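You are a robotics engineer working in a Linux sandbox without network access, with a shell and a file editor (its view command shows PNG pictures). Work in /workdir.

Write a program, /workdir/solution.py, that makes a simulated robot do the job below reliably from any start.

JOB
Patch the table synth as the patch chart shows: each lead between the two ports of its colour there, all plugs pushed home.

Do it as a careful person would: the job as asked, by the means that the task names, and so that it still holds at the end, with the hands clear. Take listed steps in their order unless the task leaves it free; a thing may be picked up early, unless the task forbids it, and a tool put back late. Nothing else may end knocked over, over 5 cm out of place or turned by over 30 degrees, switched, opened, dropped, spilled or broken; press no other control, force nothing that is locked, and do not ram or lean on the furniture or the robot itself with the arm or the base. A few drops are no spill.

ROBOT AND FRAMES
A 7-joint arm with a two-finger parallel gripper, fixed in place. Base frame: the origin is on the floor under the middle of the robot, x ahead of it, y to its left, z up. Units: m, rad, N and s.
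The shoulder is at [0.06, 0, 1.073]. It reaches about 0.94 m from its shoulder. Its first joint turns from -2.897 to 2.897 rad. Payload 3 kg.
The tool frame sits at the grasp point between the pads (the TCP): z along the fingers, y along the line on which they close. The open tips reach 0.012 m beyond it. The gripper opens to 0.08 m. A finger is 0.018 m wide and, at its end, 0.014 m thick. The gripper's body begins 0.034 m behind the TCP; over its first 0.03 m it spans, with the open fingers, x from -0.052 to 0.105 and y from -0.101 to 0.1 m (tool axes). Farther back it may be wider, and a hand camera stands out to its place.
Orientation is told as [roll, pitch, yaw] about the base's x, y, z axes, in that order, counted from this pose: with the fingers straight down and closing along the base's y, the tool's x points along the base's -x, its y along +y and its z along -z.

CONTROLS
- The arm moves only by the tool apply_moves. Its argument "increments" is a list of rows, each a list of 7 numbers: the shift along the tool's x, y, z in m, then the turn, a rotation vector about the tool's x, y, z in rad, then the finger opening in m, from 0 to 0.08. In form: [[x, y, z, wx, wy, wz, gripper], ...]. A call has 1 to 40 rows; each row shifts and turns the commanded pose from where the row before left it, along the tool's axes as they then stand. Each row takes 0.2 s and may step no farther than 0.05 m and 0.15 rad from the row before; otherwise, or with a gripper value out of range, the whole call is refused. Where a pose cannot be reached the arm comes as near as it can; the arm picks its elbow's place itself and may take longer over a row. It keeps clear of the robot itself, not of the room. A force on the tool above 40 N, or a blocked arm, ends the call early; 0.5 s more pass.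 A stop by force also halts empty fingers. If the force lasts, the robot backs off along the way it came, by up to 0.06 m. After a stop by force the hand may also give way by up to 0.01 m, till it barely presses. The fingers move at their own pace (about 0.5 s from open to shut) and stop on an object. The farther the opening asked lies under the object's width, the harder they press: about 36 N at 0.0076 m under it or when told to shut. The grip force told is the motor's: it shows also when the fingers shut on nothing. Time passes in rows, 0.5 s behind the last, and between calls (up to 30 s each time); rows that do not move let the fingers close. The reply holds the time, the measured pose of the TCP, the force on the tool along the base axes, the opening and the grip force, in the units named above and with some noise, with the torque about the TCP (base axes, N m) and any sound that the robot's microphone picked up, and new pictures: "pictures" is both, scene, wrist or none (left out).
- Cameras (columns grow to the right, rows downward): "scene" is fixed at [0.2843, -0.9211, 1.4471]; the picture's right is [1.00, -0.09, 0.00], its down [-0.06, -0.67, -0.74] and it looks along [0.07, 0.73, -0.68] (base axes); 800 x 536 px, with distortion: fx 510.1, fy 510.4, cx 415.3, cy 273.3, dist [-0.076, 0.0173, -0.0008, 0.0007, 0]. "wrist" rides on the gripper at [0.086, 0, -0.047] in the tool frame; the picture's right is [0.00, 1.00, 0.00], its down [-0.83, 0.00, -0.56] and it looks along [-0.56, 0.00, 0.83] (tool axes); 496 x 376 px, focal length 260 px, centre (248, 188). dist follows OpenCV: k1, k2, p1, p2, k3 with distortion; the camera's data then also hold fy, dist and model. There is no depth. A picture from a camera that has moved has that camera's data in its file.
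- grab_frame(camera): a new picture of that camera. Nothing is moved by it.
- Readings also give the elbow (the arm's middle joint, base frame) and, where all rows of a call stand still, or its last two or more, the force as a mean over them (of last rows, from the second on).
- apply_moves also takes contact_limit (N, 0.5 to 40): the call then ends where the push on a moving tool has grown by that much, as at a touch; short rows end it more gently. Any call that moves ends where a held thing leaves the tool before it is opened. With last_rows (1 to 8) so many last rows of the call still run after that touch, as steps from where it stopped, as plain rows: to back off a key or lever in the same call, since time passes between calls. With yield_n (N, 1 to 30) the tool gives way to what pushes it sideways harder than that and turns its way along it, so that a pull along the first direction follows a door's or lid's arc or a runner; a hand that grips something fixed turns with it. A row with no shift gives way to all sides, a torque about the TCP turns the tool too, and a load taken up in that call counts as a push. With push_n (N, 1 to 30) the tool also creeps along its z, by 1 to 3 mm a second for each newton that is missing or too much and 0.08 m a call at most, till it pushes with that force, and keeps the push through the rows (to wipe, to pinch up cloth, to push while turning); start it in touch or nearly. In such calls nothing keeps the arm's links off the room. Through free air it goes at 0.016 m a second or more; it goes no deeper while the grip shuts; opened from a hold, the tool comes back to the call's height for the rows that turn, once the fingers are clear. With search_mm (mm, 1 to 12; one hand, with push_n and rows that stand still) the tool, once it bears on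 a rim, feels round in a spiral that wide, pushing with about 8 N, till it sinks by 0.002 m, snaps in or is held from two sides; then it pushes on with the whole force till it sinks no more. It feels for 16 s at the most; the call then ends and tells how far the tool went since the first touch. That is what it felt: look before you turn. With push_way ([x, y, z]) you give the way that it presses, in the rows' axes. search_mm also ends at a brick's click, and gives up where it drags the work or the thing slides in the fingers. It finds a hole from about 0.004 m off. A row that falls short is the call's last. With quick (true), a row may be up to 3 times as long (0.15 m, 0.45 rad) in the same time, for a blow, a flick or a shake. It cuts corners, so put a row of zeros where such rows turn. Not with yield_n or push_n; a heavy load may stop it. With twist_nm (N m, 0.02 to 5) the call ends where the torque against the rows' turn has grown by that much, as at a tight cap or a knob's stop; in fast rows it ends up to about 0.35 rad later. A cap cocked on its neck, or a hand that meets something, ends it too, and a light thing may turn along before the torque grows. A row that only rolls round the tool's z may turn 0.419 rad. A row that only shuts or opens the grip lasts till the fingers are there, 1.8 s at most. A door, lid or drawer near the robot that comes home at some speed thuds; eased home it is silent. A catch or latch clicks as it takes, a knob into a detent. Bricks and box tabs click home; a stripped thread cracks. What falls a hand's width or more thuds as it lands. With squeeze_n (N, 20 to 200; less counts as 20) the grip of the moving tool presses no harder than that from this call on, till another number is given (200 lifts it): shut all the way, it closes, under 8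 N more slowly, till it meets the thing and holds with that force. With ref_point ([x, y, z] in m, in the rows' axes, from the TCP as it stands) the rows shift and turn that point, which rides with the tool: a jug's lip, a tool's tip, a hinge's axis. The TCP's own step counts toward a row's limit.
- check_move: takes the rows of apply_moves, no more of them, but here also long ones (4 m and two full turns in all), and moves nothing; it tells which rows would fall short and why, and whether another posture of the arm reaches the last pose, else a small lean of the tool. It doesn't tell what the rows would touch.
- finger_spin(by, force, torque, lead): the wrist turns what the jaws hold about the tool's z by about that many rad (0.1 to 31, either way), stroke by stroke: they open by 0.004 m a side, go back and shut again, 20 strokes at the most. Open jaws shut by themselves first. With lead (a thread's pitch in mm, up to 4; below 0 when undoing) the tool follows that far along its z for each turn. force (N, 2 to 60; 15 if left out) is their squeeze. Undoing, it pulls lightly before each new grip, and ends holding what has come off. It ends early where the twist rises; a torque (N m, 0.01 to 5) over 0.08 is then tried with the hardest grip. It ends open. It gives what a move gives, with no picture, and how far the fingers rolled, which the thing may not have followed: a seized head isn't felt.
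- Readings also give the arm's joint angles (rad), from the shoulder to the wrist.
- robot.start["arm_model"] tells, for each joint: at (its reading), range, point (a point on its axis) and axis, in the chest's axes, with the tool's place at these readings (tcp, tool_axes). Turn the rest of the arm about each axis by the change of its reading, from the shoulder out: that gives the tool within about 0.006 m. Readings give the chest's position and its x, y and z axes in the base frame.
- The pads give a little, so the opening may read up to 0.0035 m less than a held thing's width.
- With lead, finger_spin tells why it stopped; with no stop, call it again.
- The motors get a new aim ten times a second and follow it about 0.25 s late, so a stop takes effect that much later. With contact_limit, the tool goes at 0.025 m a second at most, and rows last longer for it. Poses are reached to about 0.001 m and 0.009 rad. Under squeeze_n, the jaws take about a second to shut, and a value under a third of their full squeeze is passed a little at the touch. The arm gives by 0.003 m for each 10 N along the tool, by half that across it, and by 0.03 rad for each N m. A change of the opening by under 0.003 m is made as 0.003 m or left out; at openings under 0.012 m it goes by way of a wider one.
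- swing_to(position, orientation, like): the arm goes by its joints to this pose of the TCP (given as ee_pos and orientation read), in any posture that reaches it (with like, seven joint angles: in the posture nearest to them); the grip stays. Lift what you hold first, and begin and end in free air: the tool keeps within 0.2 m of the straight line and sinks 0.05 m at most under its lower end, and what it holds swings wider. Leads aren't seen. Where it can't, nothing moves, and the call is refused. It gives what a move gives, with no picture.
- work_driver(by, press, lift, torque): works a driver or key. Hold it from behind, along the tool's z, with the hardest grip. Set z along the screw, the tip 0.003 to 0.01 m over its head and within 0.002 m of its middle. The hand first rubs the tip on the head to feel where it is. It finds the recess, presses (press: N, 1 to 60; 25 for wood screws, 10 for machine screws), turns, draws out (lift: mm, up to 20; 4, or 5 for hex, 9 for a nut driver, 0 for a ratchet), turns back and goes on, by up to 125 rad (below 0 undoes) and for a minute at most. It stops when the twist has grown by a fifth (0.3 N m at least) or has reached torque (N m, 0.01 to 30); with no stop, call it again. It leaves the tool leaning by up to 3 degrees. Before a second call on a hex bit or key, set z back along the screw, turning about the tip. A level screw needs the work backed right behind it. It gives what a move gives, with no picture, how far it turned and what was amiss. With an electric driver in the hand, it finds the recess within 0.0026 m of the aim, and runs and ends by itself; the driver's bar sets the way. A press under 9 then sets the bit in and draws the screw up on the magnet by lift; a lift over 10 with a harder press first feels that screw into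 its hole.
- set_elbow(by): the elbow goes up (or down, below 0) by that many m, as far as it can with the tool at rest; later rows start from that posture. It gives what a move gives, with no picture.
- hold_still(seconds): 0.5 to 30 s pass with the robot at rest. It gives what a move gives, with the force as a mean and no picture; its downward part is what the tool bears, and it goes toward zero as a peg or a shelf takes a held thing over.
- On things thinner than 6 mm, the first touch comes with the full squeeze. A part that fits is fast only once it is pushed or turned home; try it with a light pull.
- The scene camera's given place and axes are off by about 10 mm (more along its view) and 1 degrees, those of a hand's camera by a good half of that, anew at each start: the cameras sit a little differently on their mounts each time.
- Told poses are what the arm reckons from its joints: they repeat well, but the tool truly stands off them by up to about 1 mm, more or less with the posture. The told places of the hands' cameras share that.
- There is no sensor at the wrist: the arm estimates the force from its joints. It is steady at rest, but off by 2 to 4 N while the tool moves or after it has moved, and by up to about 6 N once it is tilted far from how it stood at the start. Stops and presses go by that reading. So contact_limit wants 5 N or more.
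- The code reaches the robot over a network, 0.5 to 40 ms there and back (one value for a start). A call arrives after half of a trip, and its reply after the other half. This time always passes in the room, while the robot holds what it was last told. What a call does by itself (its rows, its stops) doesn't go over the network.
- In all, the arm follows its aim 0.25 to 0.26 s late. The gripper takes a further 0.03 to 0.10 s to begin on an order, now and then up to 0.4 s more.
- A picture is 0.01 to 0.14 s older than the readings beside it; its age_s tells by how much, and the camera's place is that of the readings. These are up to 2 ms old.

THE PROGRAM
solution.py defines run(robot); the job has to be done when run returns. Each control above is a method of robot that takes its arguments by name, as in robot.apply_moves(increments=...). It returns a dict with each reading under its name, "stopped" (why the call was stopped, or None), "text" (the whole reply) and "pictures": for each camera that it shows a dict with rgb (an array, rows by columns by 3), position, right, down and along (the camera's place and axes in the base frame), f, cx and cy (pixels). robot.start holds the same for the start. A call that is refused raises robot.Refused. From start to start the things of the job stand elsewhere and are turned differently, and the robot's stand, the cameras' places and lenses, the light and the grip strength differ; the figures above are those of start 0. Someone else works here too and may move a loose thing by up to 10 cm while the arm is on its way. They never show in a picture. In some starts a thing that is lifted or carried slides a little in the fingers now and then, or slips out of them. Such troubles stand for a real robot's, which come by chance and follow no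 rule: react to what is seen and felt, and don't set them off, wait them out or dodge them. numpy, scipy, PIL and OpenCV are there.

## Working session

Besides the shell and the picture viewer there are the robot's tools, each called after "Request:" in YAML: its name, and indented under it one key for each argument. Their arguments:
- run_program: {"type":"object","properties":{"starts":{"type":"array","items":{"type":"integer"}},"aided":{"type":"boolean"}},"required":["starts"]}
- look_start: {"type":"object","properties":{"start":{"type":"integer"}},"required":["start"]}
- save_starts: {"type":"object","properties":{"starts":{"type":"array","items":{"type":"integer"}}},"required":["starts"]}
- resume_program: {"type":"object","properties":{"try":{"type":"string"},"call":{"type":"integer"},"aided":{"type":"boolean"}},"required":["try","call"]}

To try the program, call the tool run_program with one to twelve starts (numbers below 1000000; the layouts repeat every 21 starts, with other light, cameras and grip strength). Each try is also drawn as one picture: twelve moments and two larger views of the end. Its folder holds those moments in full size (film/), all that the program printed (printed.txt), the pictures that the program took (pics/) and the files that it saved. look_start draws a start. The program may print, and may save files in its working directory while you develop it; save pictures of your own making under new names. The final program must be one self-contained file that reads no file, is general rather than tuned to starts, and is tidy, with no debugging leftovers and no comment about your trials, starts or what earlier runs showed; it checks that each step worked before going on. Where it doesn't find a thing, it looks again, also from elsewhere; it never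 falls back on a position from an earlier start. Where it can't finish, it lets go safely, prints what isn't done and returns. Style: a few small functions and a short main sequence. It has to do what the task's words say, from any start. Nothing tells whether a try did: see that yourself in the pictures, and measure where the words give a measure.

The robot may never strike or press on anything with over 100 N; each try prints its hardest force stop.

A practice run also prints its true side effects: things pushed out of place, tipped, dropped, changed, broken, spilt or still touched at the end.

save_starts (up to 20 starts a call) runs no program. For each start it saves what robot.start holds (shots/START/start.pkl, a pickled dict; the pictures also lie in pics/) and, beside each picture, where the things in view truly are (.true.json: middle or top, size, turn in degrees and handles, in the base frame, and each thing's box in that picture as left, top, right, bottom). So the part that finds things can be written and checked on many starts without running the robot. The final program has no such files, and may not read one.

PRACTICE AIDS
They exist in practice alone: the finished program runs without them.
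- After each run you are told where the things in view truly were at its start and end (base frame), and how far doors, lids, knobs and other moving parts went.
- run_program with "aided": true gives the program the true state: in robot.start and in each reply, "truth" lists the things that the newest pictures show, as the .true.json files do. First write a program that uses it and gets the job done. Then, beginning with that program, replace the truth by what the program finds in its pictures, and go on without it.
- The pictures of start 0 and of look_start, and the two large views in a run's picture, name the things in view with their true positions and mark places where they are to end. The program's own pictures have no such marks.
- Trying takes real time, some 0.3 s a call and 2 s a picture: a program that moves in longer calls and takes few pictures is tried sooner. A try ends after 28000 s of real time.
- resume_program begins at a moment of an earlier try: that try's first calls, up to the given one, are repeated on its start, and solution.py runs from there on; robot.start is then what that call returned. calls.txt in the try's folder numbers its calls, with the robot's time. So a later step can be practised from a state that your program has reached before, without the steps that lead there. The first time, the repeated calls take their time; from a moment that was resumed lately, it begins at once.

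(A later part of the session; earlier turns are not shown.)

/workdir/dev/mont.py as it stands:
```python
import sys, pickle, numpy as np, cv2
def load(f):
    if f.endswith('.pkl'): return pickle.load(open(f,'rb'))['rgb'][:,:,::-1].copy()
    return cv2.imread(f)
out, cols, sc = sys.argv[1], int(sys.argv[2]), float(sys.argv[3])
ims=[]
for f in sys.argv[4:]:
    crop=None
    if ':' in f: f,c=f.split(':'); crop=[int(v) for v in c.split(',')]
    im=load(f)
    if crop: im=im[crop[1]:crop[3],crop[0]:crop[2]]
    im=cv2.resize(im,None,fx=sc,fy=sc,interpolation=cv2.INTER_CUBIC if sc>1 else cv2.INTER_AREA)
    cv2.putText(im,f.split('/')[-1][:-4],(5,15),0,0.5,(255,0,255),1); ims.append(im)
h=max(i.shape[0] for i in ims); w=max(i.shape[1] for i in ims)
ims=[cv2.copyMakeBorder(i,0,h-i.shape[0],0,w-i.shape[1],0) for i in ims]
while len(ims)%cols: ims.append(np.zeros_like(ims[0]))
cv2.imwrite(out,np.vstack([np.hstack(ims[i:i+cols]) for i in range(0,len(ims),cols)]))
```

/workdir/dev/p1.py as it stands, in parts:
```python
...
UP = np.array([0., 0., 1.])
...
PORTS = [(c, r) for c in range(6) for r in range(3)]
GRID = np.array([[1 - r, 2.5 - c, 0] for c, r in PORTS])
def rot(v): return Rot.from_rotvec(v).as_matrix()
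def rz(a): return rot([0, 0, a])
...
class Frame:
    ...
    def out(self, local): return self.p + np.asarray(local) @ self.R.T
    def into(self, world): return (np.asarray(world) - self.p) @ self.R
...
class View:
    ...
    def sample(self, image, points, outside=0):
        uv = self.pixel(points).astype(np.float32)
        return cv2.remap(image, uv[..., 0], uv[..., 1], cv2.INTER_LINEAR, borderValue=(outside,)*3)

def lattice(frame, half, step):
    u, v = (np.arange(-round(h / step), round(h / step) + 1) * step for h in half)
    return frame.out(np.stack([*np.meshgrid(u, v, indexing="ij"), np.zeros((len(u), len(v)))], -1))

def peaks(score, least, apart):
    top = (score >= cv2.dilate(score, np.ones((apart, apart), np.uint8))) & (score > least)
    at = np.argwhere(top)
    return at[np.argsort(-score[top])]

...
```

Request:
run_program:
  starts: [0,5,13,14,16,20,18,48]
  aided: true

```text
start 0: the program ran to its end; ended at 27 s after 15 calls; force stops 0; side effects: none; picture: runs/008_start0/film.png
truly, at the start (base frame, m): red lead middle [0.458, 0.152, 0.733]; red plug middle [0.461, 0.03, 0.737], turned 19.0 degrees; red plug middle [0.497, 0.036, 0.737], turned 24.0 degrees; yellow lead middle [0.321, -0.586, 0.733]; yellow plug middle [0.312, -0.464, 0.737], turned 168.0 degrees; yellow plug middle [0.348, -0.466, 0.737], turned 45.0 degrees; orange lead middle [0.313, 0.221, 0.733]; orange plug middle [0.305, 0.098, 0.737], turned 174.0 degrees; orange plug middle [0.341, 0.101, 0.737], turned 150.0 degrees; purple lead middle [0.566, -0.544, 0.733]; purple plug middle [0.506, -0.437, 0.737], turned -167.0 degrees; purple plug middle [0.539, -0.424, 0.737], turned 70.0 degrees; blue lead middle [0.575, 0.206, 0.733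]; blue plug middle [0.575, 0.083, 0.737], turned 25.0 degrees; blue plug middle [0.61, 0.088, 0.737], turned 175.0 degrees; green lead middle [0.414, 0.228, 0.735]
truly, at the end (base frame, m): red lead middle [0.458, 0.152, 0.733]; red plug middle [0.461, 0.03, 0.737], turned 19.0 degrees; red plug middle [0.497, 0.036, 0.737], turned 24.0 degrees; yellow lead middle [0.321, -0.586, 0.733]; yellow plug middle [0.312, -0.464, 0.737], turned 168.0 degrees; yellow plug middle [0.348, -0.466, 0.737], turned 45.0 degrees; orange lead middle [0.313, 0.221, 0.733]; orange plug middle [0.305, 0.098, 0.737], turned 174.0 degrees; orange plug middle [0.341, 0.101, 0.737], turned 150.0 degrees; purple lead middle [0.566, -0.544, 0.733]; purple plug middle [0.506, -0.437, 0.737], turned -167.0 degrees; purple plug middle [0.539, -0.424, 0.737], turned 70.0 degrees; blue lead middle [0.575, 0.206, 0.733]; blue plug middle [0.575, 0.083, 0.737], turned 25.0 degrees; blue plug middle [0.61, 0.088, 0.737], turned 175.0 degrees; green lead middle [0.414, 0.228, 0.735]
18 [ 0.4268 -0.2     0.7897] 0.0579 [-0.0026 -0.0033 -0.0012  0.0006 -0.0012 -0.0016] 0.04
18 [ 0.426  -0.202   0.7736] 0.0646 [-0.004  -0.008   0.0144  0.0004 -0.     -0.0089] 0.07
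18 [ 0.4262 -0.2019  0.7733] 0.0653 [-0.0038 -0.008   0.0147  0.0007 -0.0002 -0.0098] 0.08

start 5: the program ran to its end; ended at 28 s after 17 calls; force stops 0; side effects: none; picture: runs/008_start5/film.png
truly, at the start (base frame, m): red lead middle [0.051, 0.727, 0.734]; red plug middle [0.111, 0.621, 0.737], turned 162.0 degrees; red plug middle [0.135, 0.639, 0.737], turned -86.0 degrees; yellow lead middle [0.483, 0.042, 0.733]; yellow plug middle [0.386, 0.118, 0.737], turned -145.0 degrees; yellow plug middle [0.413, 0.143, 0.737], turned 92.0 degrees; orange lead middle [-0.035, 0.592, 0.734]; orange plug middle [0.019, 0.481, 0.737], turned 35.0 degrees; orange plug middle [0.048, 0.502, 0.737], turned 36.0 degrees; purple lead middle [0.62, 0.194, 0.734]; purple plug middle [0.54, 0.291, 0.737], turned -145.0 degrees; purple plug middle [0.57, 0.302, 0.737], turned -147.0 degrees; blue lead middle [0.087, 0.734, 0.734]; blue plug middle [0.19, 0.667, 0.737], turned -117.0 degrees; blue plug middle [0.204, 0.7, 0.737], turned -114.0 degrees; green lead middle [-0.025, 0.634, 0.734]
truly, at the end (base frame, m): red lead middle [0.051, 0.727, 0.734]; red plug middle [0.111, 0.621, 0.737], turned 162.0 degrees; red plug middle [0.135, 0.639, 0.737], turned -86.0 degrees; yellow lead middle [0.483, 0.042, 0.733]; yellow plug middle [0.386, 0.118, 0.737], turned -145.0 degrees; yellow plug middle [0.413, 0.143, 0.737], turned 92.0 degrees; orange lead middle [-0.035, 0.592, 0.734]; orange plug middle [0.019, 0.481, 0.737], turned 35.0 degrees; orange plug middle [0.048, 0.502, 0.737], turned 36.0 degrees; purple lead middle [0.62, 0.194, 0.734]; purple plug middle [0.54, 0.291, 0.737], turned -145.0 degrees; purple plug middle [0.57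, 0.302, 0.737], turned -147.0 degrees; blue lead middle [0.087, 0.734, 0.734]; blue plug middle [0.19, 0.667, 0.737], turned -117.0 degrees; blue plug middle [0.204, 0.7, 0.737], turned -114.0 degrees; green lead middle [-0.025, 0.634, 0.734]
17 [0.3124 0.3846 0.7784] 0.911 [ 0.0034 -0.0013  0.0004  0.003  -0.002   0.0008] 0.06
18 [0.3124 0.3838 0.7738] 0.9086 [ 0.0024 -0.0031  0.0051  0.0016 -0.001   0.0046] 0.11
18 [0.3124 0.3836 0.7749] 0.9099 [ 0.0023 -0.0021  0.004   0.0035 -0.0012  0.0025] 0.12

start 13: the program ran to its end; ended at 25 s after 15 calls; force stops 0; side effects: none; picture: runs/008_start13/film.png
truly, at the start (base frame, m): red lead middle [0.476, 0.241, 0.735]; red plug middle [0.467, 0.12, 0.737], turned -178.0 degrees; red plug middle [0.501, 0.119, 0.737], turned -172.0 degrees; yellow lead middle [0.399, -0.491, 0.733]; yellow plug middle [0.322, -0.403, 0.737], turned 69.0 degrees; yellow plug middle [0.348, -0.374, 0.737], turned 45.0 degrees; orange lead middle [0.337, 0.275, 0.733]; orange plug middle [0.311, 0.155, 0.737], turned 165.0 degrees; orange plug middle [0.347, 0.152, 0.737], turned 141.0 degrees; purple lead middle [0.505, -0.516, 0.733]; purple plug middle [0.48, -0.395, 0.737], turned 175.0 degrees; purple plug middle [0.516, -0.393, 0.737], turned 52.0 degrees; blue lead middle [0.521, 0.231, 0.738]; blue plug middle [0.603, 0.138, 0.737], turned 38.0 degrees; blue plug middle [0.627, 0.184, 0.737], turned 71.0 degrees; green lead middle [0.406, 0.233, 0.733]
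truly, at the end (base frame, m): red lead middle [0.476, 0.241, 0.735]; red plug middle [0.467, 0.12, 0.737], turned -178.0 degrees; red plug middle [0.501, 0.119, 0.737], turned -172.0 degrees; yellow lead middle [0.399, -0.491, 0.733]; yellow plug middle [0.322, -0.403, 0.737], turned 69.0 degrees; yellow plug middle [0.348, -0.374, 0.737], turned 45.0 degrees; orange lead middle [0.337, 0.275, 0.733]; orange plug middle [0.311, 0.155, 0.737], turned 165.0 degrees; orange plug middle [0.347, 0.152, 0.737], turned 141.0 degrees; purple lead middle [0.505, -0.516, 0.733]; purple plug middle [0.48, -0.395, 0.737], turned 175.0 degrees; purple plug middle [0.516, -0.393, 0.737], turned 52.0 degrees; blue lead middle [0.521, 0.231, 0.738]; blue plug middle [0.603, 0.138, 0.737], turned 38.0 degrees; blue plug middle [0.627, 0.184, 0.737], turned 71.0 degrees; green lead middle [0.406, 0.233, 0.733]
18 [ 0.3889 -0.1191  0.7805] 0.1534 [-0.0019  0.0013 -0.      0.0169 -0.0004  0.004 ] 0.06
18 [ 0.3877 -0.1204  0.7744] 0.1506 [-0.0036 -0.0003  0.0059  0.0167  0.0001  0.0066] 0.06
18 [ 0.3877 -0.1204  0.7746] 0.1502 [-0.0036 -0.0002  0.0057  0.017   0.0001  0.007 ] 0.06

start 14: the program ran to its end; ended at 25 s after 15 calls; force stops 0; side effects: none; picture: runs/008_start14/film.png
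truly, at the start (base frame, m): red lead middle [0.479, 0.152, 0.733]; red plug middle [0.458, 0.032, 0.737], turned 15.0 degrees; red plug middle [0.494, 0.03, 0.737], turned 13.0 degrees; yellow lead middle [0.376, -0.62, 0.733]; yellow plug middle [0.333, -0.505, 0.737], turned -179.0 degrees; yellow plug middle [0.368, -0.497, 0.737], turned 55.0 degrees; orange lead middle [0.282, 0.151, 0.733]; orange plug middle [0.302, 0.03, 0.737], turned -164.0 degrees; orange plug middle [0.337, 0.042, 0.737], turned -165.0 degrees; purple lead middle [0.54, -0.561, 0.736]; purple plug middle [0.533, -0.438, 0.737], turned -175.0 degrees; purple plug middle [0.571, -0.447, 0.737], turned 162.0 degrees; blue lead middle [0.565, 0.134, 0.733]; blue plug middle [0.534, 0.015, 0.737], turned 10.0 degrees; blue plug middle [0.569, 0.011, 0.737], turned 160.0 degrees; green lead middle [0.422, 0.134, 0.733]
truly, at the end (base frame, m): red lead middle [0.479, 0.152, 0.733]; red plug middle [0.458, 0.032, 0.737], turned 15.0 degrees; red plug middle [0.494, 0.03, 0.737], turned 13.0 degrees; yellow lead middle [0.376, -0.62, 0.733]; yellow plug middle [0.333, -0.505, 0.737], turned -179.0 degrees; yellow plug middle [0.368, -0.497, 0.737], turned 55.0 degrees; orange lead middle [0.282, 0.151, 0.733]; orange plug middle [0.302, 0.03, 0.737], turned -164.0 degrees; orange plug middle [0.337, 0.042, 0.737], turned -165.0 degrees; purple lead middle [0.54, -0.561, 0.736]; purple plug middle [0.533, -0.438, 0.737], turned -175.0 degrees; purple plug middle [0.571, -0.447, 0.737], turned 162.0 degrees; blue lead middle [0.565, 0.134, 0.733]; blue plug middle [0.534, 0.015, 0.737], turned 10.0 degrees; blue plug middle [0.569, 0.011, 0.737], turned 160.0 degrees; green lead middle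 [0.422, 0.134, 0.733]
17 [ 0.4306 -0.209   0.77  ] 0.0401 [-0.0013  0.0034  0.0006 -0.002  -0.012  -0.0028] 0.04
18 [ 0.4306 -0.2087  0.7731] 0.0384 [-0.0012  0.0042 -0.0024 -0.0022 -0.012  -0.001 ] 0.05
18 [ 0.4306 -0.2088  0.7741] 0.0366 [-0.0011  0.0047 -0.0033 -0.0023 -0.0128  0.0006] 0.06

start 16: the program ran to its end; ended at 26 s after 15 calls; force stops 0; side effects: none; picture: runs/008_start16/film.png
truly, at the start (base frame, m): red lead middle [0.248, 0.501, 0.733]; red plug middle [0.319, 0.402, 0.737], turned 60.0 degrees; red plug middle [0.345, 0.426, 0.737], turned 58.0 degrees; yellow lead middle [0.695, -0.065, 0.734]; yellow plug middle [0.579, -0.036, 0.737], turned -113.0 degrees; yellow plug middle [0.586, -0.002, 0.737], turned -116.0 degrees; orange lead middle [0.118, 0.438, 0.733]; orange plug middle [0.179, 0.332, 0.737], turned -152.0 degrees; orange plug middle [0.207, 0.354, 0.737], turned -177.0 degrees; purple lead middle [0.816, -0.011, 0.733]; purple plug middle [0.718, 0.064, 0.737], turned -144.0 degrees; purple plug middle [0.744, 0.089, 0.737], turned 93.0 degrees; blue lead middle [0.33, 0.566, 0.733]; blue plug middle [0.41, 0.473, 0.737], turned 66.0 degrees; blue plug middle [0.434, 0.5, 0.737], turned -144.0 degrees; green lead middle [0.199, 0.453, 0.733]
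truly, at the end (base frame, m): red lead middle [0.248, 0.501, 0.733]; red plug middle [0.319, 0.402, 0.737], turned 60.0 degrees; red plug middle [0.345, 0.426, 0.737], turned 58.0 degrees; yellow lead middle [0.695, -0.065, 0.734]; yellow plug middle [0.579, -0.036, 0.737], turned -113.0 degrees; yellow plug middle [0.586, -0.002, 0.737], turned -116.0 degrees; orange lead middle [0.118, 0.438, 0.733]; orange plug middle [0.179, 0.332, 0.737], turned -152.0 degrees; orange plug middle [0.207, 0.354, 0.737], turned -177.0 degrees; purple lead middle [0.816, -0.011, 0.733]; purple plug middle [0.718, 0.064, 0.737], turned -144.0 degrees; purple plug middle [0.744, 0.089, 0.737], turned 93.0 degrees; blue lead middle [0.33, 0.566, 0.733]; blue plug middle [0.41, 0.473, 0.737], turned 66.0 degrees; blue plug middle [0.434, 0.5, 0.737], turned -144.0 degrees; green lead middle [0.199, 0.453, 0.733]
18 [0.4178 0.1522 0.7694] 0.746 [-0.0046 -0.0015 -0.002   0.0002  0.0014 -0.0029] 0.05
18 [0.4184 0.1538 0.774 ] 0.7475 [-0.003  -0.0002 -0.0065 -0.0002  0.0013 -0.0046] 0.05
18 [0.4184 0.1537 0.7746] 0.7507 [-0.0031 -0.0001 -0.0069 -0.0006  0.0019 -0.008 ] 0.08

start 20: the program ran to its end; ended at 25 s after 15 calls; force stops 0; side effects: none; picture: runs/008_start20/film.png
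truly, at the start (base frame, m): red lead middle [0.116, 0.622, 0.733]; red plug middle [0.192, 0.526, 0.737], turned 62.0 degrees; red plug middle [0.216, 0.552, 0.737], turned 61.0 degrees; yellow lead middle [0.511, -0.05, 0.733]; yellow plug middle [0.448, 0.055, 0.737], turned 23.0 degrees; yellow plug middle [0.481, 0.069, 0.737], turned 23.0 degrees; orange lead middle [0.021, 0.516, 0.733]; orange plug middle [0.087, 0.413, 0.737], turned -149.0 degrees; orange plug middle [0.115, 0.437, 0.737], turned -173.0 degrees; purple lead middle [0.742, 0.185, 0.733]; purple plug middle [0.621, 0.207, 0.737], turned -117.0 degrees; purple plug middle [0.632, 0.241, 0.737], turned 121.0 degrees; blue lead middle [0.154, 0.675, 0.733]; blue plug middle [0.242, 0.59, 0.737], turned 71.0 degrees; blue plug middle [0.263, 0.619, 0.737], turned -139.0 degrees; green lead middle [0.086, 0.558, 0.733]
truly, at the end (base frame, m): red lead middle [0.116, 0.622, 0.733]; red plug middle [0.192, 0.526, 0.737], turned 62.0 degrees; red plug middle [0.216, 0.552, 0.737], turned 61.0 degrees; yellow lead middle [0.511, -0.05, 0.733]; yellow plug middle [0.448, 0.055, 0.737], turned 23.0 degrees; yellow plug middle [0.481, 0.069, 0.737], turned 23.0 degrees; orange lead middle [0.021, 0.516, 0.733]; orange plug middle [0.087, 0.413, 0.737], turned -149.0 degrees; orange plug middle [0.115, 0.437, 0.737], turned -173.0 degrees; purple lead middle [0.742, 0.185, 0.733]; purple plug middle [0.621, 0.207, 0.737], turned -117.0 degrees; purple plug middle [0.632, 0.241, 0.737], turned 121.0 degrees; blue lead middle [0.154, 0.675, 0.733]; blue plug middle [0.242, 0.59, 0.737], turned 71.0 degrees; blue plug middle [0.263, 0.619, 0.737], turned -139.0 degrees; green lead middle [0.086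, 0.558, 0.733]
18 [0.3277 0.3025 0.7717] 0.482 [-0.0049  0.0018 -0.0008  0.006  -0.0179  0.0004] 0.04
18 [0.328  0.3031 0.7741] 0.4818 [-0.0042  0.0026 -0.0032  0.0064 -0.0182  0.0003] 0.05
18 [0.328  0.3033 0.773 ] 0.4796 [-0.0039  0.0022 -0.0023  0.0067 -0.0192  0.0024] 0.06

start 18: the program ran to its end; ended at 25 s after 15 calls; force stops 0; side effects: none; picture: runs/008_start18/film.png
truly, at the start (base frame, m): red lead middle [0.478, 0.199, 0.733]; red plug middle [0.465, 0.077, 0.737], turned 18.0 degrees; red plug middle [0.501, 0.078, 0.737], turned 17.0 degrees; yellow lead middle [0.367, -0.542, 0.733]; yellow plug middle [0.327, -0.426, 0.737], turned -178.0 degrees; yellow plug middle [0.362, -0.419, 0.737], turned 59.0 degrees; orange lead middle [0.298, 0.221, 0.733]; orange plug middle [0.305, 0.099, 0.737], turned -179.0 degrees; orange plug middle [0.34, 0.106, 0.737], turned 157.0 degrees; purple lead middle [0.51, -0.573, 0.733]; purple plug middle [0.512, -0.45, 0.737], turned 163.0 degrees; purple plug middle [0.547, -0.456, 0.737], turned 40.0 degrees; blue lead middle [0.604, 0.209, 0.733]; blue plug middle [0.586, 0.087, 0.737], turned 16.0 degrees; blue plug middle [0.621, 0.087, 0.737], turned 166.0 degrees; green lead middle [0.397, 0.185, 0.733]
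truly, at the end (base frame, m): red lead middle [0.478, 0.199, 0.733]; red plug middle [0.465, 0.077, 0.737], turned 18.0 degrees; red plug middle [0.501, 0.078, 0.737], turned 17.0 degrees; yellow lead middle [0.367, -0.542, 0.733]; yellow plug middle [0.327, -0.426, 0.737], turned -178.0 degrees; yellow plug middle [0.362, -0.419, 0.737], turned 59.0 degrees; orange lead middle [0.298, 0.221, 0.733]; orange plug middle [0.305, 0.099, 0.737], turned -179.0 degrees; orange plug middle [0.34, 0.106, 0.737], turned 157.0 degrees; purple lead middle [0.51, -0.573, 0.733]; purple plug middle [0.512, -0.45, 0.737], turned 163.0 degrees; purple plug middle [0.547, -0.456, 0.737], turned 40.0 degrees; blue lead middle [0.604, 0.209, 0.733]; blue plug middle [0.586, 0.087, 0.737], turned 16.0 degrees; blue plug middle [0.621, 0.087, 0.737], turned 166.0 degrees; green lead middle [0.397, 0.185, 0.733]
18 [ 0.4172 -0.1932  0.7763] 0.2426 [-0.0021  0.0026  0.0003  0.0079 -0.0104 -0.0001] 0.05
18 [ 0.4171 -0.1939  0.7726] 0.2434 [-0.0021  0.0017  0.004   0.0075 -0.0114 -0.0009] 0.07
18 [ 0.4166 -0.1942  0.7745] 0.238 [-0.0025  0.0021  0.0023  0.0065 -0.0126  0.0038] 0.16

start 48: the program ran to its end; ended at 33 s after 19 calls; force stops 0; side effects: none; picture: runs/008_start48/film.png
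truly, at the start (base frame, m): red lead middle [0.457, 0.108, 0.735]; red plug middle [0.468, -0.012, 0.737], turned -174.0 degrees; red plug middle [0.499, -0.009, 0.737], turned -167.0 degrees; yellow lead middle [0.318, -0.588, 0.733]; yellow plug middle [0.318, -0.465, 0.737], turned 164.0 degrees; yellow plug middle [0.354, -0.47, 0.737], turned 41.0 degrees; orange lead middle [0.365, 0.181, 0.734]; orange plug middle [0.309, 0.069, 0.737], turned 157.0 degrees; orange plug middle [0.344, 0.065, 0.737], turned 160.0 degrees; purple lead middle [0.456, -0.585, 0.734]; purple plug middle [0.501, -0.471, 0.737], turned 150.0 degrees; purple plug middle [0.533, -0.488, 0.737], turned 151.0 degrees; blue lead middle [0.544, 0.152, 0.733]; blue plug middle [0.558, 0.03, 0.737], turned 32.0 degrees; blue plug middle [0.593, 0.04, 0.737], turned -178.0 degrees; green lead middle [0.403, 0.135, 0.735]
truly, at the end (base frame, m): red lead middle [0.457, 0.108, 0.735]; red plug middle [0.468, -0.012, 0.737], turned -174.0 degrees; red plug middle [0.499, -0.009, 0.737], turned -167.0 degrees; yellow lead middle [0.318, -0.588, 0.733]; yellow plug middle [0.318, -0.465, 0.737], turned 164.0 degrees; yellow plug middle [0.354, -0.47, 0.737], turned 41.0 degrees; orange lead middle [0.365, 0.181, 0.734]; orange plug middle [0.309, 0.069, 0.737], turned 157.0 degrees; orange plug middle [0.344, 0.065, 0.737], turned 160.0 degrees; purple lead middle [0.456, -0.585, 0.734]; purple plug middle [0.501, -0.471, 0.737], turned 150.0 degrees; purple plug middle [0.533, -0.488, 0.737], turned 151.0 degrees; blue lead middle [0.544, 0.152, 0.733]; blue plug middle [0.558, 0.03, 0.737], turned 32.0 degrees; blue plug middle [0.593, 0.04, 0.737], turned -178.0 degrees; green lead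 middle [0.403, 0.135, 0.735]
17 [ 0.4328 -0.2375  0.7827] -0.0616 [ 0.0014  0.0072  0.0021 -0.01    0.0101  0.0016] 0.05
18 [ 0.4311 -0.2386  0.7752] -0.056 [-0.0005  0.0053  0.0092 -0.0098  0.0108 -0.0042] 0.06
18 [ 0.4312 -0.2384  0.7735] -0.0535 [-0.0002  0.0038  0.0106 -0.0125  0.0109 -0.0068] 0.08
```

```bash
cd /workdir; F=""; for s in 0 5 13 14 16 20 18 48; do F="$F runs/008_start$s/left.pkl:90,30,440,330 runs/008_start$s/right.pkl:60,30,410,330"; done; python3 dev/mont.py v/a.png 4 1.2 $F
```

```text
(no output)
```

View /workdir/v/a.png

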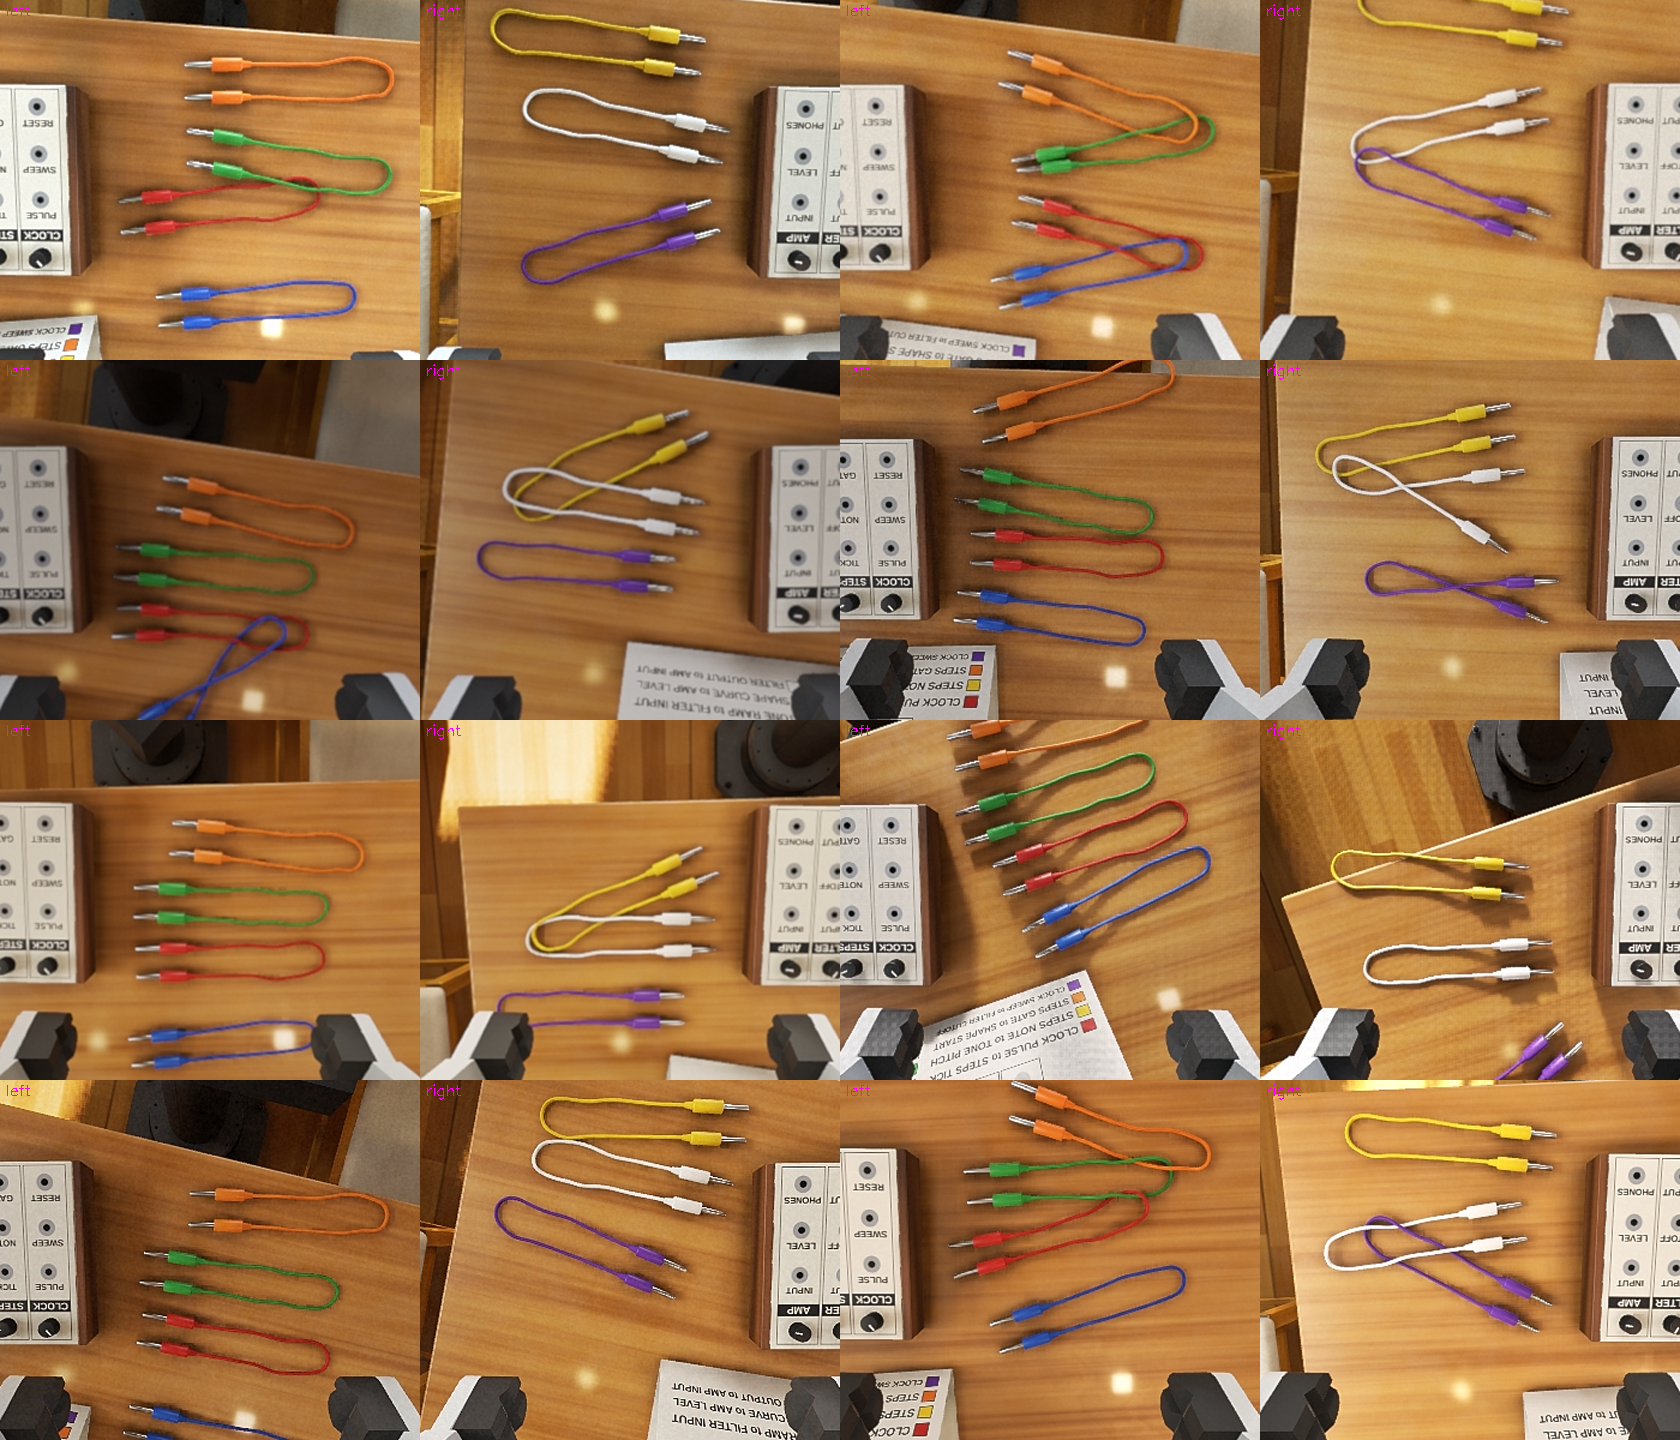

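```bash
cd /workdir; cat > dev/t4.py <<'EOF'
import sys; sys.path.insert(0,'dev')
from p1 import *
import pickle
np.set_printoptions(precision=2, suppress=True, linewidth=170)
def feat(c):
    c=np.log(np.asarray(c,float)+10); return np.array([c[...,0]-c[...,1], c[...,2]-c[...,1], c.max(-1)])
for s in (0,5,13,14,16,20,18,48):
    d=f'runs/008_start{s}/'; p,yaw,fix=pickle.load(open(d+'cal.pkl','rb')); panel=Frame(p,rz(yaw)); out={}
    for n in ('left','right'):
        pic=pickle.load(open(d+n+'.pkl','rb')); v=View(pic,fix)
        w=v.sample(v.rgb,lattice(panel,(0.06,0.14),0.004)).reshape(-1,3); w=w[w.min(1)>0]; w=np.median(w[w.sum(1)>np.median(w.sum(1))],0)
        out['panel']=feat(w); 
        tb=v.sample(v.rgb,lattice(Frame(panel.out([0,0.3 if n=='left' else -0.3,-0.045]),panel.R),(0.08,0.1),0.004)).reshape(-1,3)
        out['tab'+n[0]]=feat(np.median(tb,0))-feat(w)
        for t in pic['truth']:
            if 'plug' in t['name']:
                c=v.sample(v.rgb,lattice(Frame(t['centre'],np.eye(3)),(0.003,0.003),0.001)).reshape(-1,3)
                if c.min()>0: out[t['name'][:3]]=feat(np.median(c,0))-feat(w)
    print(s,' '.join(f'{k}{out[k]}' for k in sorted(out)))
EOF
python3 dev/t4.py | tr -s ' '
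```

```text
0 blu[-0.57 0.69 -0.09] ora[ 0.64 -0.86 -0.04] panel[-0. -0.04 5.43] pur[ 0.43 0.82 -0.31] red[ 1.16 -0.03 -0.22] tabl[ 0.39 -0.54 -0.36] tabr[ 0.38 -0.54 -0.37] yel[ 0.21 -1.22 -0.13]
5 blu[-0.45 0.54 -0.16] ora[ 0.4 -0.67 0.02] panel[ 0.03 -0.05 5.46] pur[ 0.53 0.87 -0.38] red[ 0.99 -0.06 -0.08] tabl[ 0.35 -0.59 -0.27] tabr[ 0.25 -0.49 -0.13] yel[ 0.1 -1.35 -0.02]
13 blu[-0.51 0.76 -0.35] ora[ 0.56 -0.75 0.07] panel[ 0.04 -0.04 5.25] pur[ 0.49 0.9 -0.39] red[ 1.14 -0.03 -0.1 ] tabl[ 0.4 -0.61 -0.36] tabr[ 0.35 -0.5 -0.26] yel[ 0.17 -1.3 -0.04]
14 blu[-0.53 0.73 -0.22] ora[ 0.57 -0.91 0.01] panel[ 0.03 -0.04 5.4 ] pur[ 0.53 0.91 -0.42] red[ 1.15 -0.06 -0.16] tabl[ 0.36 -0.58 -0.33] tabr[ 0.29 -0.54 -0.17] yel[ 0.13 -1.32 -0.05]
16 blu[-0.46 0.66 -0.24] ora[ 0.44 -0.82 0.05] panel[ 0.04 -0.08 5.44] pur[ 0.49 0.81 -0.38] red[ 1.11 -0.07 -0.08] tabl[ 0.37 -0.64 -0.27] tabr[ 0.32 -0.62 -0.17] yel[ 0.08 -1.07 0.01]
20 blu[-0.54 0.65 -0.18] ora[ 0.57 -0.71 -0.09] panel[ 0.03 -0.05 5.43] pur[ 0.46 0.71 -0.09] red[ 1.12 -0.02 -0.15] tabl[ 0.34 -0.46 -0.35] tabr[ 0.31 -0.62 -0.14] yel[ 0.14 -1.21 -0.02]
18 blu[-0.5 0.74 -0.44] ora[ 0.54 -0.98 0.01] panel[ 0.04 -0.07 5.44] pur[ 0.57 0.9 -0.5 ] red[ 1.23 -0.08 -0.13] tabl[ 0.42 -0.64 -0.36] tabr[ 0.35 -0.53 -0.21] yel[ 0.16 -1.41 -0.04]
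48 blu[-0.48 0.68 -0.31] ora[ 0.52 -0.72 -0.01] panel[ 0.05 -0.07 5.53] pur[ 0.57 0.89 -0.41] red[ 1.13 -0.06 -0.16] tabl[ 0.41 -0.55 -0.37] tabr[ 0.29 -0.49 -0.16] yel[ 0.12 -1.34 0. ]
```

```bash
cd /workdir; cat > dev/p2.py <<'EOF'

RNG = np.random.default_rng(0)
HUES = {"red": (-3, 22), "orange": (-54, 16), "yellow": (-86, 13), "green": (-140, 32), "blue": (127, 28), "purple": (60, 28)}

def ramp(x, low, high): return np.clip((x - low) / (high - low), 0, 1)

def refine(score, x, spread, rounds=14, n=120):
    """Climbs score, which rates many rows of parameters at once, by shrinking random steps."""
    x = np.array(x, float)
    for k in range(rounds):
        tries = x + RNG.normal(size=(n, len(x))) * spread * 0.8 ** k * (np.arange(n) > 0)[:, None]
        x = tries[np.argsort(-score(tries))[:5]].mean(0)
    return x, float(score(x[None])[0])

def tint(rgb, white):
    """Hue in degrees, saturation and brightness on log scales, counted from white."""
    c = np.log(np.asarray(rgb, np.float32) + 10) - np.log(np.float32(white) + 10)
    u, v = c[..., 0] - c[..., 1], c[..., 2] - c[..., 1]
    return np.degrees(np.arctan2(v, u)), np.hypot(u, v), c.max(-1)

def likeness(rgb, white, colour):
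    hue, sat, bright = tint(cv2.GaussianBlur(rgb, (0, 0), 0.6), white)
    if colour == "white":
        return ramp(sat, 0.42, 0.16) * ramp(bright, -0.75, -0.35)
    middle, width = HUES[colour]
    like = ramp(abs((hue - middle + 180) % 360 - 180), 1.4 * width, 0.8 * width) * ramp(bright, -1.7, -1.2)
    if colour == "orange":
        wood = (abs(hue + 56) < 18) & (sat > 0.35) & (bright > -0.8)
        glow = (sat + bright) * wood
        usual = cv2.blur(glow, (91, 91)) / (cv2.blur(np.float32(wood), (91, 91)) + 0.01)
        return like * ramp(sat + bright - np.clip(usual, 0.2, 0.6), 0.08, 0.36) * ramp(sat, 0.4, 0.6)
    return like * (ramp(sat, 0.6, 0.95) if colour == "yellow" else ramp(sat, 0.3, 0.65))

def patch(along, across, weight):
    s, t = np.meshgrid(np.arange(*along, 0.002), across)
    return np.c_[s.ravel(), t.ravel(), np.full(s.size, weight / s.size)]

def both(*t): return np.r_[t, -np.array(t)]

# The barrel's outline, as (along, across, weight) from its middle; along points to the pin.
OUTLINE = np.vstack([patch((-0.015, 0.016), both(0.0015, 0.004, 0.0056), 0.65),
                     patch((-0.015, 0.016), both(0.0084, 0.0100), -0.45),
                     patch((0.0155, 0.016), both(0.001, 0.003, 0.005), 0.12),
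                     patch((-0.0155, -0.015), both(0.003, 0.005), 0.08),
                     patch((0.0185, 0.023), both(0.001, 0.003, 0.005), -0.3),
                     patch((-0.023, -0.0185), both(0.0062, 0.0075), -0.15),
                     patch((-0.030, -0.019), both(0.0007), 0.15)])

def outline_score(view, like, middles, ways):
    rays = middles - view.cam.p
    side = np.cross(ways, rays)
    width = np.linalg.norm(side, axis=1, keepdims=True)
    slant = np.minimum(abs((ways * rays).sum(1, keepdims=True)) / width, 2)
    s, t, w = OUTLINE.T
    s = s + slant * np.sqrt(np.maximum(0.007 ** 2 - t ** 2, 0)) * np.clip(s / 0.015, -1, 1)
    points = middles[:, None] + s[..., None] * ways[:, None] + t[:, None] * (side / width)[:, None]
    return view.sample(like, points) @ w

def heading(azimuth, rise=0.0):
    return np.stack([np.cos(azimuth) * np.cos(rise), np.sin(azimuth) * np.cos(rise), np.sin(rise) + 0 * azimuth], -1)

def lying_plugs(view, like, z, allowed=None):
    """Plugs that lie level at height z, best first, as (score, middle of the barrel, way of the pin)."""
    points = lattice(Frame([*view.cam.p[:2], z], np.eye(3)), (0.45, 0.45), 0.002)
    top = view.sample(like, points)
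    blob = cv2.GaussianBlur(top, (0, 0), 2.2) - 0.6 * cv2.GaussianBlur(top, (0, 0), 9)
    if allowed: blob *= allowed(points)
    found = []
    def score(x): return outline_score(view, like, np.c_[x[:, :2], np.full(len(x), z)], heading(x[:, 2]))
    for i, j in peaks(blob, 0.2, 5)[:14]:
        tries = np.array([[*(points[i, j] + heading(a) * s + heading(a + np.pi / 2) * t)[:2], a]
                          for a in np.arange(24) * np.pi / 12 for s in (-0.012, -0.006, 0, 0.006, 0.012) for t in (-0.005, 0, 0.005)])
        first = tries[score(tries).argmax()]
        x, s = max((refine(score, first + [0, 0, flip], [0.002, 0.002, 0.1], 8, 50) for flip in (0, np.pi)), key=lambda r: r[1])
        found.append((s, np.array([*x[:2], z]), heading(x[2])))
    found.sort(key=lambda f: -f[0])
    kept = []
    for f in found:
        if f[0] > 0.3 and all(np.linalg.norm(f[1] - k[1]) > 0.011 and not (np.linalg.norm(np.cross(f[1] - k[1], k[2])) < 0.009 and np.linalg.norm(f[1] - k[1]) < 0.035) for k in kept):
            kept.append(f)
    return kept

def paper_white(view, panel):
    rgb = view.sample(view.rgb, lattice(panel, (0.06, 0.14), 0.004)).reshape(-1, 3)
    rgb = rgb[rgb.min(1) > 0]
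    return np.median(rgb[rgb.sum(1) >= np.median(rgb.sum(1))], 0)

LEAN, CHART_PITCH, CHART_RISE = np.radians(60), 0.045, 0.1545

def chart_frame(x, table):
    """Origin at the middle of the chart's foot, x up its face, y to its left."""
    return Frame([x[0], x[1], table], rz(x[2]) @ rot([0, -LEAN, 0]))

def read_chart(view, panel, table):
    low = cv2.GaussianBlur(view.rgb.min(-1).astype(np.float32), (0, 0), 1)
    paper = cv2.blur(cv2.dilate(low, np.ones((25, 25), np.uint8)), (15, 15))
    ink = np.clip(1.1 - low / np.maximum(paper, 60), 0.2, 0.7)
    discs = GRID * CHART_PITCH + [CHART_RISE, 0, 0]
    ys = np.linspace(-0.13, 0.13, 27)
    band = [[0.235 + s, y, 0] for s in (-0.004, 0.004) for y in ys]
    round_band = [[0.235 + s, y, 0] for s in (-0.011, 0.011) for y in ys]
    ends = [[s, y, 0] for s in np.linspace(0.1, 0.24, 15) for y in both(0.14, 0.15, 0.17)]
    rim = (discs[:, None] + 0.004 * heading(np.arange(4) * np.pi / 2)).reshape(-1, 3)
    gaps = (discs[:, None] + 0.012 * heading(np.arange(2, 7) * np.pi / 4)).reshape(-1, 3)
    parts = [(band, 1), (round_band, -1), (ends, -1), (rim, 1), (gaps, -1)]
    local = np.vstack([p for p, _ in parts]) @ rot([0, -LEAN, 0]).T
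    weight = np.concatenate([np.full(len(p), w / len(p)) for p, w in parts])
    def score(x, image=ink):
        points = np.einsum("nij,kj->nki", Rot.from_rotvec(x[:, 2:] * UP).as_matrix(), local)
        return view.sample(image, points + np.c_[x[:, :2], np.full(len(x), table)][:, None], 0.7) @ weight + 0.2
    tries = np.array([[*panel.out([u, v, 0])[:2], panel.yaw + a] for u in np.arange(0.12, 0.42, 0.008)
                      for v in np.arange(-0.2, 0.2, 0.012) for a in np.arange(-0.6, 0.6, 0.05)])
    rough = np.concatenate([score(t, cv2.GaussianBlur(ink, (0, 0), 2)) for t in np.array_split(tries, 8)])
    x, fit = max((refine(score, t, [0.005, 0.008, 0.03], 12, 60) for t in tries[np.argsort(-rough)[:20]]), key=lambda r: r[1])
    chart = chart_frame(x, table)
    ports = {}
    for port, disc in zip(PORTS, discs):
        inside, around = (view.sample(view.rgb, chart.out(disc + r * heading(np.arange(16) * np.pi / 8))[None])[0] for r in (0.003, 0.0125))
        hue, sat, bright = tint(np.median(inside, 0), np.percentile(around, 75, axis=0))
        if sat > 0.35:
            ports.setdefault(min(HUES, key=lambda c: abs((hue - HUES[c][0] + 180) % 360 - 180)), []).append(port)
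        elif np.median(inside) > 0.93 * np.percentile(around, 75):
            ports.setdefault("white", []).append(port)
    return chart, ports, fit
EOF
cat > dev/t5.py <<'EOF'
exec(open('dev/p1.py').read()+open('dev/p2.py').read())
import pickle,time
np.set_printoptions(precision=3, suppress=True, linewidth=170)
ims=[]
for s in (0,5,13,14,16,20,18,48):
    d=f'runs/008_start{s}/'; p,yaw,fix=pickle.load(open(d+'cal.pkl','rb')); panel=Frame(p,rz(yaw)); table=p[2]-0.044
    t0=time.time(); chart,ports,fit=read_chart(View(pickle.load(open(d+'chart.pkl','rb')),fix),panel,table)
    print(s,panel.into(chart.p),round(chart.yaw-panel.yaw,2),round(fit,2),' '.join(f'{k[:3]}'+'-'.join(f'{a}{b}' for a,b in v) for k,v in sorted(ports.items())),round(time.time()-t0,1))
    line=''
    for n,cols in (('left','orange green red blue'),('right','yellow white purple')):
        pic=pickle.load(open(d+n+'.pkl','rb')); v=View(pic,fix); w=paper_white(v,panel)
        for c in cols.split():
            like=likeness(v.rgb,w,c); f=lying_plugs(v,like,table+0.007)
            if c in('orange','white','yellow','red') and s in (5,13,20): ims.append(np.uint8(like*255))
            tr=[np.array(t['centre']) for t in pic['truth'] if t['name']==c+' plug']
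            line+=f' {c[:3]}:'+','.join(f'{sc:.2f}'+(f'({min(np.linalg.norm((m+d_*0.01-t)[:2]) for t in tr)*1000:.0f})' if tr else '') for sc,m,d_ in f[:4])
    print(line)
cv2.imwrite('v/a.png',cv2.resize(np.vstack([np.hstack(ims[i:i+4]) for i in (0,4,8)]),None,fx=.7,fy=.7,interpolation=cv2.INTER_AREA))
EOF
python3 dev/t5.py
```

```text
0 [ 0.212 -0.048 -0.044] 0.09 0.68 blu21-40 gre31-51 ora12-30 pur01-41 red00-10 whi42-50 yel11-20 2.2
 ora:0.85(2),0.83(2),0.44(192),0.42(187) gre:0.93,0.93,0.41,0.40 red:0.95(1),0.95(2),0.40(69),0.39(194) blu:0.90(1),0.88(1) yel:0.82(3),0.75(4),0.52(379),0.51(193) whi:0.79,0.77,0.74,0.70 pur:0.91(2),0.90(2),0.44(195),0.41(63)
5 [ 0.205  0.081 -0.044] -0.13 0.63 blu21-40 gre31-51 ora12-30 pur01-41 red00-10 whi42-50 yel11-20 2.1
 ora:0.83(3),0.82(3),0.45(196),0.44(191) gre:0.75,0.32,0.30 red:0.95(1),0.94(1),0.40(186),0.38(231) blu:0.76(1),0.73(1) yel:0.87(3),0.83(2),0.51(194),0.48(166) whi:0.78,0.77,0.76,0.74 pur:0.98(0),0.97(1),0.39(191),0.37(61)
13 [ 0.181 -0.101 -0.044] -0.12 0.67 blu21-40 gre31-51 ora12-30 pur01-41 red00-10 whi42-50 yel11-20 2.0
 ora:0.92(2),0.91(2),0.50(191),0.42(195) gre:0.96,0.96 red:0.95(1),0.94(1),0.41(143),0.41(196) blu:0.75(1),0.60(6) yel:0.83(1),0.78(1),0.56(80),0.48(125) whi:0.77,0.69,0.67,0.66 pur:0.97(1),0.97(1),0.39(72),0.37(65)
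14 [ 0.18   0.019 -0.044] 0.02 0.67 blu21-40 gre31-51 ora12-30 pur01-41 red00-10 whi42-50 yel11-20 2.0
 ora:0.94(1),0.91(0),0.46(187),0.41(65) gre:0.98,0.98,0.38,0.38 red:0.96(0),0.94(1),0.39(185),0.38(183) blu:0.90(1),0.86(1) yel:0.86(2),0.84(2),0.48(189),0.45(120) whi:0.82,0.81,0.77,0.69 pur:0.98(0),0.97(1),0.50(70),0.44(184)
16 [ 0.27  -0.04  -0.044] -0.14 0.58 blu21-40 gre31-51 ora12-30 pur01-41 red00-10 whi42 yel11-20 2.1
 ora:0.81(2),0.80(3),0.51(264),0.45(191) gre:0.96,0.96 red:0.96(2),0.95(0) blu:0.76(0),0.76(1) yel:0.74(5),0.73(5),0.57(90),0.54(197) whi:0.76,0.76,0.71,0.69 pur:0.96(0),0.96(1),0.37(67),0.36(190)
20 [ 0.213  0.102 -0.044] 0.37 0.34 blu11-30 gre21-41 ora02-20 pur31 red00 whi32-40-50-51-52 yel01-10 2.1
 ora:0.86(2),0.82(2),0.36(194) gre:0.93,0.91,0.34 red:0.82(1),0.82(1),0.39(189),0.39(193) blu:0.70(1),0.70(1) yel:0.71(1),0.62(3),0.35(198) whi:0.84,0.82,0.73,0.66 pur:0.87(1),0.85(2),0.39(91),0.39(79)
18 [ 0.189 -0.058 -0.044] -0.17 0.72 blu21-40 gre31-51 ora12-30 pur01-41 red00-10 whi42-50 yel11-20 2.1
 ora:0.89(1),0.85(2),0.63(195),0.57(207) gre:0.98,0.97,0.37,0.36 red:0.98(1),0.96(1),0.41(188),0.38(222) blu:0.89(1),0.88(1) yel:0.87(2),0.86(2),0.49(193),0.43(97) whi:0.90,0.87,0.76,0.69 pur:0.99(1),0.99(1),0.39(60),0.39(191)
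48 [ 0.194 -0.016 -0.044] 0.07 0.72 blu21-40 gre31-51 ora12-30 pur01-41 red00-10 whi42-50 yel11-20 2.0
 ora:0.93(1),0.91(1),0.51(188),0.50(192) gre:0.99,0.99,0.39,0.38 red:0.98(1),0.97(1),0.39(218),0.38(59) blu:0.88(1),0.88(1) yel:0.84(1),0.84(1),0.52(192),0.46(173) whi:0.82,0.82,0.78,0.77 pur:0.98(1),0.97(1),0.44(192),0.38(117)
```

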